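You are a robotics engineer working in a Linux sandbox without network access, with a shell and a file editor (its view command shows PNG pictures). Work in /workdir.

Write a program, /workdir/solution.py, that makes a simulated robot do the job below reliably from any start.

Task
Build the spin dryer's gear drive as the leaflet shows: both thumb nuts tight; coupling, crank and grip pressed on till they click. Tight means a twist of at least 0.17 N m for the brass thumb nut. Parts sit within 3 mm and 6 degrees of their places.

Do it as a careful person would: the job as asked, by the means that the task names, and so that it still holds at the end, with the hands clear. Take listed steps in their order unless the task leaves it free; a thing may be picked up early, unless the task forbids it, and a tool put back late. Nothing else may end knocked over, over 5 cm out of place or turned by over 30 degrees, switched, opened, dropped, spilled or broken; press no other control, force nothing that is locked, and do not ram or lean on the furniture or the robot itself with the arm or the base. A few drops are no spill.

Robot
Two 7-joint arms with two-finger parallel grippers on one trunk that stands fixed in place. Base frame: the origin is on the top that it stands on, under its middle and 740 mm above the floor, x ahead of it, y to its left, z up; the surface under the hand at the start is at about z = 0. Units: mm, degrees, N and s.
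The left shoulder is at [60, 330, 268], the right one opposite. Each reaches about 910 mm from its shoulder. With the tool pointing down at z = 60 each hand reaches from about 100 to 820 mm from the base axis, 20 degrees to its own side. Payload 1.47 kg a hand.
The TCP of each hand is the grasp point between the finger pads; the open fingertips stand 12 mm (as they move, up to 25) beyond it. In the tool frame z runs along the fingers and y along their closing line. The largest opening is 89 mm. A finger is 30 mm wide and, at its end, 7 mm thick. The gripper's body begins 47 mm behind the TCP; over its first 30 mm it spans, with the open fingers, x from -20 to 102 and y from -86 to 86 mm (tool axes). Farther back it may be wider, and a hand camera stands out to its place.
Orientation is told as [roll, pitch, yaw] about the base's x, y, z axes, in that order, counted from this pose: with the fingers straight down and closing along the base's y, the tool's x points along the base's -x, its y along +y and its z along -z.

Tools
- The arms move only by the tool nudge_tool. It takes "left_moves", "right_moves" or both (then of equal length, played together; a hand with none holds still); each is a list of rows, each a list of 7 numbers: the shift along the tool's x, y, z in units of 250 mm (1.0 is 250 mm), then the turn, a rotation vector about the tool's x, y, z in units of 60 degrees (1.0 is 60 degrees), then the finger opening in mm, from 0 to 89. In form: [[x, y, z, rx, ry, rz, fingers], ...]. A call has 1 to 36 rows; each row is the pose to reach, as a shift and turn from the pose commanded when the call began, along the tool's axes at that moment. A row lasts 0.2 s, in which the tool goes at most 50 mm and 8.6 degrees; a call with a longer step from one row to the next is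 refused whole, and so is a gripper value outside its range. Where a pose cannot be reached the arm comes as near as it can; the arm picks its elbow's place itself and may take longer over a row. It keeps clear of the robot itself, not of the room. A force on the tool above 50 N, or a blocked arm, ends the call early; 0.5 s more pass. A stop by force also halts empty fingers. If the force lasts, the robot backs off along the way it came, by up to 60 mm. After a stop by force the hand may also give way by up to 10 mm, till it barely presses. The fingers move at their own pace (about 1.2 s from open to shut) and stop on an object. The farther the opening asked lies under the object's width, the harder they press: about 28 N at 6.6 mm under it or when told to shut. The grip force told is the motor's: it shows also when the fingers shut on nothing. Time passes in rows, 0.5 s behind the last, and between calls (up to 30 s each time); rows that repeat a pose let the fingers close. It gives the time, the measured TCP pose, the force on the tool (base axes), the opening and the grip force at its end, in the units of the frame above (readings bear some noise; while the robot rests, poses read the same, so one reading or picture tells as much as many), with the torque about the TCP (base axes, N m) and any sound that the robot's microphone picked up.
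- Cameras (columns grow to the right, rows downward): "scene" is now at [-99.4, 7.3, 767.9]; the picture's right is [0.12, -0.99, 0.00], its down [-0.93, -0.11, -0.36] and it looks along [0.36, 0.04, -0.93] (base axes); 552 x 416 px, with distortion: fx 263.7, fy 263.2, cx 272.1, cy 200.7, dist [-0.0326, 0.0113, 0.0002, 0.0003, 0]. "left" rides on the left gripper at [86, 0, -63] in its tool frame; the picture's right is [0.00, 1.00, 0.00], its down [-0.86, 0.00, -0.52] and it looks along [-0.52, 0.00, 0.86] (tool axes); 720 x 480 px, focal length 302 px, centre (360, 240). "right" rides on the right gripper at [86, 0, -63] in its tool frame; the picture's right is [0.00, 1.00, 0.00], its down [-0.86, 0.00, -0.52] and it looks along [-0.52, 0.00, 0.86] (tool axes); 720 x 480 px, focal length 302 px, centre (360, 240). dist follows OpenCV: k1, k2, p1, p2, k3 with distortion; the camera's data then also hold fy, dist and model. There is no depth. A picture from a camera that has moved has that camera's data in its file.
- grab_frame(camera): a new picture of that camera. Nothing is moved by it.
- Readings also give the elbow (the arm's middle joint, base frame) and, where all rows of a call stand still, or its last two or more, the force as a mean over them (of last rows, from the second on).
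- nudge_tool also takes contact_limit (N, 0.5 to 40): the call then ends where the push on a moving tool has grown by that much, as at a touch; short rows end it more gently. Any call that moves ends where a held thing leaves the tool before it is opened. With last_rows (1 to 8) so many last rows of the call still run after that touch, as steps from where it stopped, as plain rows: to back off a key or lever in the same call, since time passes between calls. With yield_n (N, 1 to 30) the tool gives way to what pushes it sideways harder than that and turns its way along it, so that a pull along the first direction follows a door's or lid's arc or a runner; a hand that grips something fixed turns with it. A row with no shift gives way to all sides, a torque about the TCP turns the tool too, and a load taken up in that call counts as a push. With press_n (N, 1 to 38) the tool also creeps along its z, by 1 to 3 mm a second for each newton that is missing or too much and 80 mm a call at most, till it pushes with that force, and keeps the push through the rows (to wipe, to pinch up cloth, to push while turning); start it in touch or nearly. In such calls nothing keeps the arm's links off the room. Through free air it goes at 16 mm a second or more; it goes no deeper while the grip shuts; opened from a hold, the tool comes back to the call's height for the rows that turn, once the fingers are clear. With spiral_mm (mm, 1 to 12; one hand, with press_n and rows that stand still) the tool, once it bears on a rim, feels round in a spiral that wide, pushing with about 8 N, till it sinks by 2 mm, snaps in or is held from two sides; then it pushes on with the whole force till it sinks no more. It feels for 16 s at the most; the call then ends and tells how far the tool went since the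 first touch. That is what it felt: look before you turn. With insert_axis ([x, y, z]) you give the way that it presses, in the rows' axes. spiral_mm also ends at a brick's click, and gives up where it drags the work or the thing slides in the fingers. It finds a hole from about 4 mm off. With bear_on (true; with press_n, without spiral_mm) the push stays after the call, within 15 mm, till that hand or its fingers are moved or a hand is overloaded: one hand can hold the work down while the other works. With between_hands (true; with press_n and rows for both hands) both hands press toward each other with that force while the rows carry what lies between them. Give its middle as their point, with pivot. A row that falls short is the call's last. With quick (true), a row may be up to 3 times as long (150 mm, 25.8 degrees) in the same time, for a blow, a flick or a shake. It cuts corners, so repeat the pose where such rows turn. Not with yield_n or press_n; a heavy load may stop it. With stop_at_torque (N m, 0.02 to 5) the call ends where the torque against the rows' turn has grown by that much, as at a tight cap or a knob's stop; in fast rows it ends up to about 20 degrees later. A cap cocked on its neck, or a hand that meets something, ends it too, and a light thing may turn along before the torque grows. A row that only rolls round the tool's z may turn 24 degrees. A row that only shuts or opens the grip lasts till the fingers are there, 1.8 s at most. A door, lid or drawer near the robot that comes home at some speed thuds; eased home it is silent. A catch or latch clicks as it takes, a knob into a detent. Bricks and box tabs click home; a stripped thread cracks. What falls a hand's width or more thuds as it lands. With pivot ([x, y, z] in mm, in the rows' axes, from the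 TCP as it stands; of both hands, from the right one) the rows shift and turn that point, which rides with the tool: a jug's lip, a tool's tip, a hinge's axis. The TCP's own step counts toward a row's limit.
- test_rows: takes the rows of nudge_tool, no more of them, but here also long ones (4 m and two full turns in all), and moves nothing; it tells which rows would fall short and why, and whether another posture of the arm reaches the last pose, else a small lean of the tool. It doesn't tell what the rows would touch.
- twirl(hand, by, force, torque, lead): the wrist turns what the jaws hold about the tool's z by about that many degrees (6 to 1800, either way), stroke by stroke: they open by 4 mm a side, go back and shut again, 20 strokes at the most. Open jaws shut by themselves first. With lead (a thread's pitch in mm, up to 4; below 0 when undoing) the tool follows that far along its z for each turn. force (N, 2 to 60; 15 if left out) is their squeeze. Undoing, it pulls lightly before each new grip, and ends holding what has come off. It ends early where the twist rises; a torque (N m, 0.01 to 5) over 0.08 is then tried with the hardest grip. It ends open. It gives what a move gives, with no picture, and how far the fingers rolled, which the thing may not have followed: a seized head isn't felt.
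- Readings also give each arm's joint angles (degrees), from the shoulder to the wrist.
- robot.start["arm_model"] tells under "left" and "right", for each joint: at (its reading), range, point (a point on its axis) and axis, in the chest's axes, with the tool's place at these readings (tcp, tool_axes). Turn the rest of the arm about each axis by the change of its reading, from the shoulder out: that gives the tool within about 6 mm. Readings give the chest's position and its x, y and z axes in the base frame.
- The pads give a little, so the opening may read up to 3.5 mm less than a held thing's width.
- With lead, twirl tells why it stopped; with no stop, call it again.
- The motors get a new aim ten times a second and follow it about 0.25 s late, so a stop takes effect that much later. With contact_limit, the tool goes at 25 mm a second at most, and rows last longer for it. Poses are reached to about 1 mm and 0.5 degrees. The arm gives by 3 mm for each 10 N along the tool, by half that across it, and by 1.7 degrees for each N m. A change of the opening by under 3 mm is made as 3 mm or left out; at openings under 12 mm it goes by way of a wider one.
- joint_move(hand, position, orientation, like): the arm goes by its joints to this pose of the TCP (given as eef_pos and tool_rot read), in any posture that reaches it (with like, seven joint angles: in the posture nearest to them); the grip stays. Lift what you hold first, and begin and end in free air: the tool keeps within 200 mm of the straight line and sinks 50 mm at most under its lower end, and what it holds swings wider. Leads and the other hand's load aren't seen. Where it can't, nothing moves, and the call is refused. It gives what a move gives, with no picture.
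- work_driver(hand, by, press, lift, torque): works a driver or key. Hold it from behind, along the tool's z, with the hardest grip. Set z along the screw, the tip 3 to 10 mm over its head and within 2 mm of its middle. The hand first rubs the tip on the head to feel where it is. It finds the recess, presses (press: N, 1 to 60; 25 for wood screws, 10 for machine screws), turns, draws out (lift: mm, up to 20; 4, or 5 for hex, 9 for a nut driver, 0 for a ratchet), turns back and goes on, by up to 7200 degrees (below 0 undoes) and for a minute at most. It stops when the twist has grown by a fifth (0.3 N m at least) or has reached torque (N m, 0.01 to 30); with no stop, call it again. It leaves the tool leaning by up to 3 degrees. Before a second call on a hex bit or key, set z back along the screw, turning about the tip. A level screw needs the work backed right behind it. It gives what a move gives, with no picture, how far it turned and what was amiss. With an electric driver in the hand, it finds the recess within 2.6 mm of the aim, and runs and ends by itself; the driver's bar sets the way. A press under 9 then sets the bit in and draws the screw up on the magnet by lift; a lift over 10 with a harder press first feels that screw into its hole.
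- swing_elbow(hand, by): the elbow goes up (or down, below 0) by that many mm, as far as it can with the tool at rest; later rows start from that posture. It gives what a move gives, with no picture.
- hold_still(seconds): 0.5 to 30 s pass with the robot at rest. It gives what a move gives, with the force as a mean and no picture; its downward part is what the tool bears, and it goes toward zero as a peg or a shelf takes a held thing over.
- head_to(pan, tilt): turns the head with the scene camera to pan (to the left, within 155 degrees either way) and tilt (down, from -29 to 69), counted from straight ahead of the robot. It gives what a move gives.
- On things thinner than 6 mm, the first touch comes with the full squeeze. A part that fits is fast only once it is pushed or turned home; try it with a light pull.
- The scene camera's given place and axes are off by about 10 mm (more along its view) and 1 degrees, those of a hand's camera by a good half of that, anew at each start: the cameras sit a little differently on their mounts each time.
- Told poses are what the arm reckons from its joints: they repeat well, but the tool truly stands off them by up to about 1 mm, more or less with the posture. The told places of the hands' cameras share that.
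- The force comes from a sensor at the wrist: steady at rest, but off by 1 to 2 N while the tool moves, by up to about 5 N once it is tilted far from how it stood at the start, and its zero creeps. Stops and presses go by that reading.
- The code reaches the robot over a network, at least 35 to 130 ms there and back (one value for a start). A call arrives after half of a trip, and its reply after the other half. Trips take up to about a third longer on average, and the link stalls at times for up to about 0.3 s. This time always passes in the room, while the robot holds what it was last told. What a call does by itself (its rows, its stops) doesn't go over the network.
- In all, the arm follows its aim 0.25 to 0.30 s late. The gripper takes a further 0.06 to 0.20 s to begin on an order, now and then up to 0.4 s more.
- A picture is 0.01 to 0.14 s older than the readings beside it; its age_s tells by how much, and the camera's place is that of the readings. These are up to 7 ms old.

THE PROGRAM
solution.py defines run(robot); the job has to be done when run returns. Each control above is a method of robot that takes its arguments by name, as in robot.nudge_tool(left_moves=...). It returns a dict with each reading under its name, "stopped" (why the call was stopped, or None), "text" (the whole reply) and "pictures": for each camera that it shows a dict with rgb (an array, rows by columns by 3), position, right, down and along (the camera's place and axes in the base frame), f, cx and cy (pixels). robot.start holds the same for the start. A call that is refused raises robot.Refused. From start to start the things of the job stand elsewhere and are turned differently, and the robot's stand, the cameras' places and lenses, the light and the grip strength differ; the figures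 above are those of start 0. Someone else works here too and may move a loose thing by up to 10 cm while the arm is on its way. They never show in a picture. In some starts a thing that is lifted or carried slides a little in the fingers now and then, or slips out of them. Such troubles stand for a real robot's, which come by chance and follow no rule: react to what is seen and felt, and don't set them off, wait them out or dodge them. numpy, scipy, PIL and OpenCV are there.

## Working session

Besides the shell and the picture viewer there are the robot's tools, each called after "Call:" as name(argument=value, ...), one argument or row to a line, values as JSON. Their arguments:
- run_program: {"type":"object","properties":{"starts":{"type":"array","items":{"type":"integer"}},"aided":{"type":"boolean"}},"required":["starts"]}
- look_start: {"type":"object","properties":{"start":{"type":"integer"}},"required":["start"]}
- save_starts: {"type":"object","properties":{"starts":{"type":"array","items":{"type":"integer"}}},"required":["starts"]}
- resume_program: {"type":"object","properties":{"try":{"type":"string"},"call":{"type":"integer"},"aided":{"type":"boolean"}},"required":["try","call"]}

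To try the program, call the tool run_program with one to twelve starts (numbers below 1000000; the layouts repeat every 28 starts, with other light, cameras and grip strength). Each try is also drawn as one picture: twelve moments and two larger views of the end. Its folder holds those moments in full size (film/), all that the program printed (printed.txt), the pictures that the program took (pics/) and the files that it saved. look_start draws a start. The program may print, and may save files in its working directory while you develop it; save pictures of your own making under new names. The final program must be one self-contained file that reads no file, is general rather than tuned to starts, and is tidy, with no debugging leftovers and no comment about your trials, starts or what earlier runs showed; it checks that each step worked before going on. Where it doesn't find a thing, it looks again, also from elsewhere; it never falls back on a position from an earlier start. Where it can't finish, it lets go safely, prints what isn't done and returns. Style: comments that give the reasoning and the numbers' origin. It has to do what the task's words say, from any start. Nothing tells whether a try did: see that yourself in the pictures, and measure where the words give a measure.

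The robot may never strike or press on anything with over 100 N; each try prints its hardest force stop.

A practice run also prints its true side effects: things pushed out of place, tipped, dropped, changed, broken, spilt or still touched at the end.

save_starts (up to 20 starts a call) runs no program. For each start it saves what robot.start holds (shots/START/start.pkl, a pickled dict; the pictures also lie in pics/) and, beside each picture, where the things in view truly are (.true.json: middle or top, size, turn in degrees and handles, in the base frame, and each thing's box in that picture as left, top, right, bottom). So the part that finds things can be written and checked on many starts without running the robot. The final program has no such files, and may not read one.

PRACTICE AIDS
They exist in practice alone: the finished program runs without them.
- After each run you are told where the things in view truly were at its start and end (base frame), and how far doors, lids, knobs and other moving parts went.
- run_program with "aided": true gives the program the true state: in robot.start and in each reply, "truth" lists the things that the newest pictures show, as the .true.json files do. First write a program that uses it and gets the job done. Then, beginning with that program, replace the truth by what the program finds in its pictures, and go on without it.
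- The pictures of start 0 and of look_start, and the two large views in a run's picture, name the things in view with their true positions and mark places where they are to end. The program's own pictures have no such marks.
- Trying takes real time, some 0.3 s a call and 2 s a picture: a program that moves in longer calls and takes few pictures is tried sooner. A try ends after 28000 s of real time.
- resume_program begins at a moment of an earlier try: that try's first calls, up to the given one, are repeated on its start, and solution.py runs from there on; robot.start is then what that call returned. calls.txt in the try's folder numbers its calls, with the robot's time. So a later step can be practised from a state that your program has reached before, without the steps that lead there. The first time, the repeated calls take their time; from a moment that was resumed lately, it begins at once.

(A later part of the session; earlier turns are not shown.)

Call:
run_program(
  starts=[241,248,249,250,251,252,253,254,255],
)

```text
start 241: the program ran to its end; ended at 1091 s after 552 calls; force stops 0; side effects: none; picture: runs/057_start241/film.png
truly, at the start (base frame, mm): red pinion middle [357.0, -116.0, 28.0], turned 17.0 degrees; white double gear middle [177.0, -151.0, 16.0], turned -145.0 degrees; black spacer middle [212.0, -335.0, 7.0], turned -13.0 degrees; yellow crank gear middle [273.0, -136.0, 31.0], turned 157.0 degrees; silver bridge plate middle [330.0, -507.0, 18.0], turned -64.0 degrees; brass thumb nut middle [390.0, -350.0, 7.0], turned 32.0 degrees; brass thumb nut middle [202.0, -566.0, 7.0], turned -66.0 degrees; green coupling middle [165.0, -335.0, 8.0], turned -128.0 degrees; grey crank middle [295.0, -689.0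, 11.0], turned -88.0 degrees; black crank grip middle [107.0, -524.0, 11.0], turned -3.0 degrees; gear drive leaflet middle [542.0, -366.0, 133.0], turned -93.0 degrees; yellow spares bin middle [385.0, 247.0, 35.0], turned -91.0 degrees; yellow spares bin middle [604.0, 221.0, 35.0], turned -96.0 degrees; yellow spares bin middle [317.0, -881.0, 35.0], turned -99.0 degrees
truly, at the end (base frame, mm): red pinion middle [294.0, -349.0, 40.0], turned 139.0 degrees; white double gear middle [296.0, -315.0, 28.0], turned 57.0 degrees; black spacer middle [298.0, -279.0, 17.0], turned -52.0 degrees; yellow crank gear middle [298.0, -278.0, 54.0], turned -35.0 degrees; silver bridge plate middle [296.0, -309.0, 48.0], turned -94.0 degrees; brass thumb nut middle [290.0, -396.0, 58.0], turned 152.0 degrees; brass thumb nut middle [302.0, -221.0, 58.0], turned 59.0 degrees; green coupling middle [294.0, -349.0, 67.0], turned -102.0 degrees; grey crank middle [300.0, -247.0, 92.0], turned -95.0 degrees; black crank grip middle [303.0, -215.0, 103.0], turned 154.0 degrees; gear drive leaflet middle [542.0, -366.0, 133.0], turned -93.0 degrees; bridge rest middle [331.0, -509.0, 7.0], turned -63.0 degrees; yellow spares bin middle [604.0, 221.0, 35.0], turned -96.0 degrees
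the right arm finds no free way
the right arm did not get there: stopped (right hand): the held thing left the tool; the commanded pose is now the measured one
the black crank grip slipped out of the fingers
The gear drive is built.

start 248: the program ran to its end; ended at 1108 s after 579 calls; force stops 0; side effects: none; picture: runs/057_start248/film.png
truly, at the start (base frame, mm): red pinion middle [118.0, 183.0, 28.0], turned -18.0 degrees; white double gear middle [113.0, 71.0, 16.0], turned -71.0 degrees; black spacer middle [335.0, -170.0, 7.0], turned -74.0 degrees; yellow crank gear middle [271.0, 129.0, 31.0], turned 68.0 degrees; silver bridge plate middle [255.0, -354.0, 18.0], turned -129.0 degrees; brass thumb nut middle [349.0, 69.0, 7.0], turned -113.0 degrees; brass thumb nut middle [368.0, -60.0, 7.0], turned 41.0 degrees; green coupling middle [320.0, -125.0, 8.0], turned 176.0 degrees; grey crank middle [48.0, -197.0, 11.0], turned -95.0 degrees; black crank grip middle [123.0, 0.0, 11.0], turned -176.0 degrees; gear drive leaflet middle [519.0, -137.0, 133.0], turned -104.0 degrees; yellow spares bin middle [393.0, -653.0, 35.0], turned -100.0 degrees; bridge rest middle [253.0, -356.0, 7.0], turned -129.0 degrees
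truly, at the end (base frame, mm): red pinion middle [214.0, -99.0, 40.0], turned -164.0 degrees; white double gear middle [219.0, -66.0, 28.0], turned 162.0 degrees; yellow crank gear middle [227.0, -30.0, 54.0], turned -160.0 degrees; silver bridge plate middle [221.0, -59.0, 48.0], turned -101.0 degrees; brass thumb nut middle [205.0, -146.0, 58.0], turned 16.0 degrees; brass thumb nut middle [237.0, 26.0, 58.0], turned -121.0 degrees; green coupling middle [214.0, -99.0, 68.0], turned 23.0 degrees; grey crank middle [232.0, 2.0, 92.0], turned -100.0 degrees; black crank grip middle [238.0, 34.0, 103.0], turned -79.0 degrees; gear drive leaflet middle [519.0, -137.0, 133.0], turned -104.0 degrees; bridge rest middle [253.0, -356.0, 7.0], turned -129.0 degrees
the silver bridge plate lies otherwise than it seemed
The gear drive is built.

start 249: the program ran to its end; ended at 1562 s after 786 calls; force stops 0; side effects: none; picture: runs/057_start249/film.png
truly, at the start (base frame, mm): red pinion middle [136.0, 165.0, 28.0], turned 12.0 degrees; white double gear middle [221.0, 316.0, 16.0], turned -175.0 degrees; black spacer middle [147.0, 17.0, 7.0], turned 30.0 degrees; yellow crank gear middle [394.0, 305.0, 31.0], turned -154.0 degrees; silver bridge plate middle [290.0, -165.0, 18.0], turned -94.0 degrees; brass thumb nut middle [324.0, 57.0, 7.0], turned -170.0 degrees; brass thumb nut middle [211.0, 233.0, 7.0], turned 39.0 degrees; green coupling middle [381.0, -236.0, 8.0], turned 57.0 degrees; grey crank middle [195.0, -318.0, 11.0], turned 98.0 degrees; black crank grip middle [207.0, -103.0, 11.0], turned 116.0 degrees; gear drive leaflet middle [547.0, 146.0, 133.0], turned -93.0 degrees; bridge rest middle [290.0, -168.0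, 7.0], turned -94.0 degrees; yellow spares bin middle [473.0, -492.0, 35.0], turned -93.0 degrees
truly, at the end (base frame, mm): red pinion middle [227.0, 35.0, 40.0], turned 27.0 degrees; white double gear middle [229.0, 68.0, 28.0], turned 10.0 degrees; yellow crank gear middle [231.0, 105.0, 54.0], turned 152.0 degrees; silver bridge plate middle [229.0, 75.0, 48.0], turned -93.0 degrees; brass thumb nut middle [235.0, 162.0, 58.0], turned -47.0 degrees; brass thumb nut middle [224.0, -13.0, 58.0], turned -55.0 degrees; green coupling middle [227.0, 35.0, 67.0], turned -4.0 degrees; grey crank middle [233.0, 137.0, 92.0], turned -93.0 degrees; black crank grip middle [234.0, 169.0, 103.0], turned 92.0 degrees; gear drive leaflet middle [547.0, 146.0, 133.0], turned -93.0 degrees; bridge rest middle [290.0, -168.0, 7.0], turned -93.0 degrees
the brass thumb nut slipped out of the fingers
no hand can get at the brass thumb nut
there is no room to look from several sides
no hand can get at the brass thumb nut
the brass thumb nut is not where it was
there is no room to look from several sides
the brass thumb nut lies otherwise than it seemed
no hand can get at the brass thumb nut
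there is no room to look from several sides
the brass thumb nut lies otherwise than it seemed
no hand can get at the brass thumb nut
the brass thumb nut lies otherwise than it seemed
no hand can get at the brass thumb nut
there is no room to look from several sides
the brass thumb nut slipped out of the fingers
the right arm did not get there: stopped (right hand): the held thing left the tool; the commanded pose is now the measured one
the grey crank slipped out of the fingers
The gear drive is built.

start 250: the program ran to its end; ended at 2501 s after 1044 calls; force stops 0; side effects: none; picture: runs/057_start250/film.png
truly, at the start (base frame, mm): red pinion middle [103.0, -165.0, 28.0], turned -77.0 degrees; white double gear middle [329.0, -14.0, 16.0], turned -58.0 degrees; black spacer middle [541.0, -255.0, 7.0], turned 76.0 degrees; yellow crank gear middle [225.0, -171.0, 31.0], turned -156.0 degrees; silver bridge plate middle [330.0, -443.0, 18.0], turned -78.0 degrees; brass thumb nut middle [460.0, -371.0, 7.0], turned 49.0 degrees; brass thumb nut middle [454.0, -439.0, 7.0], turned 89.0 degrees; green coupling middle [531.0, -510.0, 8.0], turned -114.0 degrees; black crank grip middle [253.0, -361.0, 11.0], turned 120.0 degrees; bridge rest middle [330.0, -445.0, 7.0], turned -78.0 degrees; gear drive leaflet middle [671.0, -143.0, 133.0], turned -83.0 degrees; yellow spares bin middle [497.0, -806.0, 35.0], turned -88.0 degrees
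truly, at the end (base frame, mm): red pinion middle [370.0, -288.0, 40.0], turned -42.0 degrees; white double gear middle [366.0, -254.0, 28.0], turned -144.0 degrees; yellow crank gear middle [361.0, -218.0, 54.0], turned 48.0 degrees; silver bridge plate middle [365.0, -249.0, 48.0], turned -83.0 degrees; brass thumb nut middle [354.0, -161.0, 58.0], turned -125.0 degrees; brass thumb nut middle [376.0, -335.0, 58.0], turned -155.0 degrees; green coupling middle [370.0, -288.0, 67.0], turned 8.0 degrees; grey crank middle [246.0, -550.0, 8.0], turned -65.0 degrees; black crank grip middle [253.0, -361.0, 11.0], turned 120.0 degrees; bridge rest middle [330.0, -445.0, 7.0], turned -78.0 degrees; yellow spares bin middle [497.0, -806.0, 35.0], turned -88.0 degrees
the right arm did not get there: stopped (right hand): the held thing left the tool; the commanded pose is now the measured one
the grey crank slipped out of the fingers
Not done: grey crank, black crank grip, turning the crank to its place

start 251: the program ran to its end; ended at 1078 s after 571 calls; force stops 0; side effects: none; picture: runs/057_start251/film.png
truly, at the start (base frame, mm): red pinion middle [209.0, -347.0, 28.0], turned 143.0 degrees; white double gear middle [559.0, -95.0, 16.0], turned -93.0 degrees; black spacer middle [354.0, -95.0, 7.0], turned 132.0 degrees; yellow crank gear middle [396.0, -393.0, 31.0], turned 65.0 degrees; silver bridge plate middle [334.0, -648.0, 18.0], turned -101.0 degrees; brass thumb nut middle [187.0, -602.0, 7.0], turned -114.0 degrees; brass thumb nut middle [368.0, -196.0, 7.0], turned 179.0 degrees; green coupling middle [353.0, -501.0, 8.0], turned 36.0 degrees; grey crank middle [272.0, -505.0, 11.0], turned 119.0 degrees; black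 crank grip middle [94.0, -734.0, 11.0], turned -81.0 degrees; yellow spares bin middle [417.0, 198.0, 35.0], turned -94.0 degrees; yellow spares bin middle [634.0, 162.0, 35.0], turned -99.0 degrees; bridge rest middle [333.0, -650.0, 7.0], turned -101.0 degrees; yellow spares bin middle [291.0, -925.0, 35.0], turned -102.0 degrees
truly, at the end (base frame, mm): white double gear middle [299.0, -358.0, 28.0], turned -135.0 degrees; black spacer middle [304.0, -322.0, 17.0], turned 151.0 degrees; yellow crank gear middle [304.0, -322.0, 54.0], turned -96.0 degrees; silver bridge plate middle [301.0, -352.0, 48.0], turned -97.0 degrees; brass thumb nut middle [289.0, -439.0, 58.0], turned 81.0 degrees; brass thumb nut middle [311.0, -264.0, 58.0], turned 21.0 degrees; green coupling middle [295.0, -392.0, 68.0], turned 153.0 degrees; grey crank middle [307.0, -291.0, 93.0], turned -96.0 degrees; black crank grip middle [311.0, -259.0, 104.0], turned 77.0 degrees; gear drive leaflet middle [588.0, -391.0, 133.0], turned -94.0 degrees; bridge rest middle [334.0, -650.0, 7.0], turned -101.0 degrees; yellow spares bin middle [417.0, 198.0, 35.0], turned -94.0 degrees; yellow spares bin middle [634.0, 162.0, 35.0], turned -99.0 degrees
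the brass thumb nut is not where it was
the right arm finds no free way
The gear drive is built.

start 252: the program ran to its end; ended at 1029 s after 524 calls; force stops 0; side effects: none; picture: runs/057_start252/film.png
truly, at the start (base frame, mm): red pinion middle [354.0, 391.0, 28.0], turned 146.0 degrees; white double gear middle [301.0, 190.0, 16.0], turned 124.0 degrees; black spacer middle [138.0, 193.0, 7.0], turned 121.0 degrees; yellow crank gear middle [236.0, 384.0, 31.0], turned 52.0 degrees; silver bridge plate middle [215.0, -46.0, 18.0], turned -96.0 degrees; brass thumb nut middle [139.0, 134.0, 7.0], turned -155.0 degrees; brass thumb nut middle [102.0, 18.0, 7.0], turned 108.0 degrees; green coupling middle [327.0, 48.0, 8.0], turned -68.0 degrees; grey crank middle [37.0, 119.0, 11.0], turned 80.0 degrees; black crank grip middle [281.0, -231.0, 11.0], turned -77.0 degrees; gear drive leaflet middle [499.0, 139.0, 133.0], turned -85.0 degrees; bridge rest middle [214.0, -48.0, 7.0], turned -96.0 degrees
truly, at the end (base frame, mm): red pinion middle [208.0, 152.0, 40.0], turned 20.0 degrees; white double gear middle [210.0, 185.0, 28.0], turned 22.0 degrees; yellow crank gear middle [210.0, 223.0, 54.0], turned -98.0 degrees; silver bridge plate middle [209.0, 192.0, 48.0], turned -91.0 degrees; brass thumb nut middle [208.0, 104.0, 58.0], turned 70.0 degrees; brass thumb nut middle [211.0, 280.0, 58.0], turned 75.0 degrees; green coupling middle [208.0, 152.0, 67.0], turned 146.0 degrees; grey crank middle [210.0, 254.0, 92.0], turned -92.0 degrees; black crank grip middle [212.0, 287.0, 103.0], turned -115.0 degrees; gear drive leaflet middle [499.0, 139.0, 133.0], turned -85.0 degrees; bridge rest middle [215.0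, -49.0, 7.0], turned -96.0 degrees
the grey crank is not where it was
The gear drive is built.

start 253: the program ran to its end; ended at 973 s after 498 calls; force stops 0; side effects: none; picture: runs/057_start253/film.png
truly, at the start (base frame, mm): red pinion middle [210.0, 21.0, 28.0], turned 56.0 degrees; white double gear middle [392.0, -36.0, 16.0], turned -170.0 degrees; black spacer middle [493.0, -64.0, 7.0], turned -14.0 degrees; yellow crank gear middle [209.0, -224.0, 31.0], turned -54.0 degrees; silver bridge plate middle [458.0, -390.0, 18.0], turned -115.0 degrees; brass thumb nut middle [223.0, -70.0, 7.0], turned -159.0 degrees; brass thumb nut middle [402.0, -582.0, 7.0], turned -51.0 degrees; green coupling middle [308.0, -539.0, 8.0], turned 175.0 degrees; grey crank middle [223.0, -392.0, 11.0], turned 142.0 degrees; black crank grip middle [245.0, -672.0, 11.0], turned -25.0 degrees; bridge rest middle [457.0, -393.0, 7.0], turned -115.0 degrees; gear drive leaflet middle [646.0, -358.0, 133.0], turned -86.0 degrees
truly, at the end (base frame, mm): red pinion middle [349.0, -308.0, 40.0], turned 139.0 degrees; white double gear middle [346.0, -274.0, 28.0], turned -68.0 degrees; yellow crank gear middle [345.0, -238.0, 54.0], turned 96.0 degrees; silver bridge plate middle [346.0, -268.0, 48.0], turned -87.0 degrees; brass thumb nut middle [351.0, -356.0, 58.0], turned -54.0 degrees; brass thumb nut middle [342.0, -180.0, 58.0], turned -175.0 degrees; green coupling middle [349.0, -308.0, 67.0], turned 142.0 degrees; grey crank middle [342.0, -207.0, 93.0], turned -84.0 degrees; black crank grip middle [338.0, -175.0, 104.0], turned 41.0 degrees; bridge rest middle [457.0, -393.0, 7.0], turned -115.0 degrees; gear drive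 leaflet middle [646.0, -358.0, 133.0], turned -86.0 degrees; yellow spares bin middle [586.0, 296.0, 35.0], turned -89.0 degrees
the right arm did not get there: stopped (right hand): the held thing left the tool; the commanded pose is now the measured one
the grey crank slipped out of the fingers
The gear drive is built.

start 254: the program ran to its end; ended at 1698 s after 846 calls; force stops 0; side effects: none; picture: runs/057_start254/film.png
truly, at the start (base frame, mm): white double gear middle [398.0, -92.0, 16.0], turned 24.0 degrees; black spacer middle [399.0, -8.0, 7.0], turned -98.0 degrees; yellow crank gear middle [235.0, 43.0, 31.0], turned 91.0 degrees; silver bridge plate middle [289.0, -434.0, 18.0], turned -93.0 degrees; brass thumb nut middle [360.0, -279.0, 7.0], turned 177.0 degrees; brass thumb nut middle [332.0, -189.0, 7.0], turned 67.0 degrees; green coupling middle [211.0, -325.0, 8.0], turned -1.0 degrees; grey crank middle [96.0, -83.0, 11.0], turned -78.0 degrees; black crank grip middle [170.0, -147.0, 11.0], turned 3.0 degrees; gear drive leaflet middle [576.0, -123.0, 133.0], turned -96.0 degrees; bridge rest middle [289.0, -436.0, 7.0], turned -93.0 degrees
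truly, at the end (base frame, mm): white double gear middle [255.0, -177.0, 28.0], turned 62.0 degrees; yellow crank gear middle [258.0, -140.0, 54.0], turned -39.0 degrees; silver bridge plate middle [255.0, -171.0, 48.0], turned -97.0 degrees; brass thumb nut middle [244.0, -258.0, 58.0], turned -164.0 degrees; brass thumb nut middle [266.0, -83.0, 58.0], turned 45.0 degrees; green coupling middle [250.0, -210.0, 67.0], turned -127.0 degrees; grey crank middle [263.0, -109.0, 92.0], turned -99.0 degrees; black crank grip middle [267.0, -77.0, 104.0], turned -170.0 degrees; gear drive leaflet middle [576.0, -123.0, 133.0], turned -96.0 degrees; bridge rest middle [289.0, -436.0, 7.0], turned -93.0 degrees
the right hand did not get there: stopped in row 6 (right hand): the held thing left the tool; the commanded pose is now the measured one
the silver bridge plate slipped out of the fingers
the right hand did not get there: stopped in row 9 (right hand): the held thing left the tool; the commanded pose is now the measured one
the silver bridge plate slipped out of the fingers
the brass thumb nut slipped out of the fingers
the brass thumb nut is not where it was
the green coupling is not where it was
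the left arm did not get there: stopped (left hand): the held thing left the tool; the commanded pose is now the measured one
the grey crank slipped out of the fingers
the grey crank has not clicked
The gear drive is built.

start 255: the program ran to its end; ended at 2296 s after 1171 calls; force stops 0; side effects: none; picture: runs/057_start255/film.png
truly, at the start (base frame, mm): red pinion middle [104.0, -87.0, 28.0], turned -59.0 degrees; white double gear middle [179.0, 375.0, 16.0], turned -85.0 degrees; black spacer middle [170.0, 32.0, 7.0], turned 162.0 degrees; yellow crank gear middle [173.0, 263.0, 31.0], turned 106.0 degrees; silver bridge plate middle [310.0, -170.0, 18.0], turned -73.0 degrees; brass thumb nut middle [347.0, 98.0, 7.0], turned 168.0 degrees; brass thumb nut middle [245.0, -263.0, 7.0], turned 166.0 degrees; green coupling middle [116.0, 6.0, 8.0], turned 25.0 degrees; grey crank middle [187.0, -111.0, 11.0], turned -50.0 degrees; black crank grip middle [314.0, -323.0, 11.0], turned -93.0 degrees; gear drive leaflet middle [550.0, 77.0, 133.0], turned -76.0 degrees; yellow spares bin middle [377.0, -507.0, 35.0], turned -87.0 degrees; yellow spares bin middle [592.0, -455.0, 35.0], turned -81.0 degrees; bridge rest middle [311.0, -173.0, 7.0], turned -73.0 degrees
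truly, at the end (base frame, mm): red pinion middle [241.0, 9.0, 40.0], turned -152.0 degrees; white double gear middle [236.0, 42.0, 28.0], turned 21.0 degrees; yellow crank gear middle [230.0, 79.0, 54.0], turned 156.0 degrees; silver bridge plate middle [235.0, 48.0, 49.0], turned -82.0 degrees; brass thumb nut middle [222.0, 135.0, 58.0], turned -75.0 degrees; brass thumb nut middle [248.0, -39.0, 58.0], turned 132.0 degrees; green coupling middle [241.0, 9.0, 67.0], turned -2.0 degrees; grey crank middle [226.0, 110.0, 92.0], turned -84.0 degrees; black crank grip middle [223.0, 142.0, 104.0], turned 125.0 degrees; gear drive leaflet middle [550.0, 77.0, 133.0], turned -76.0 degrees; bridge rest middle [311.0, -173.0, 7.0], turned -72.0 degrees
the left arm did not get there: stopped (left hand): the held thing left the tool; the commanded pose is now the measured one
the white double gear slipped out of the fingers
the black crank grip lies otherwise than it seemed
the black crank grip slipped out of the fingers
the black crank grip slipped out of the fingers
the black crank grip is not on its pin
the black crank grip lies otherwise than it seemed
the black crank grip is not on its pin
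the black crank grip has not clicked
the black crank grip is not on its pin
The gear drive is built.
```

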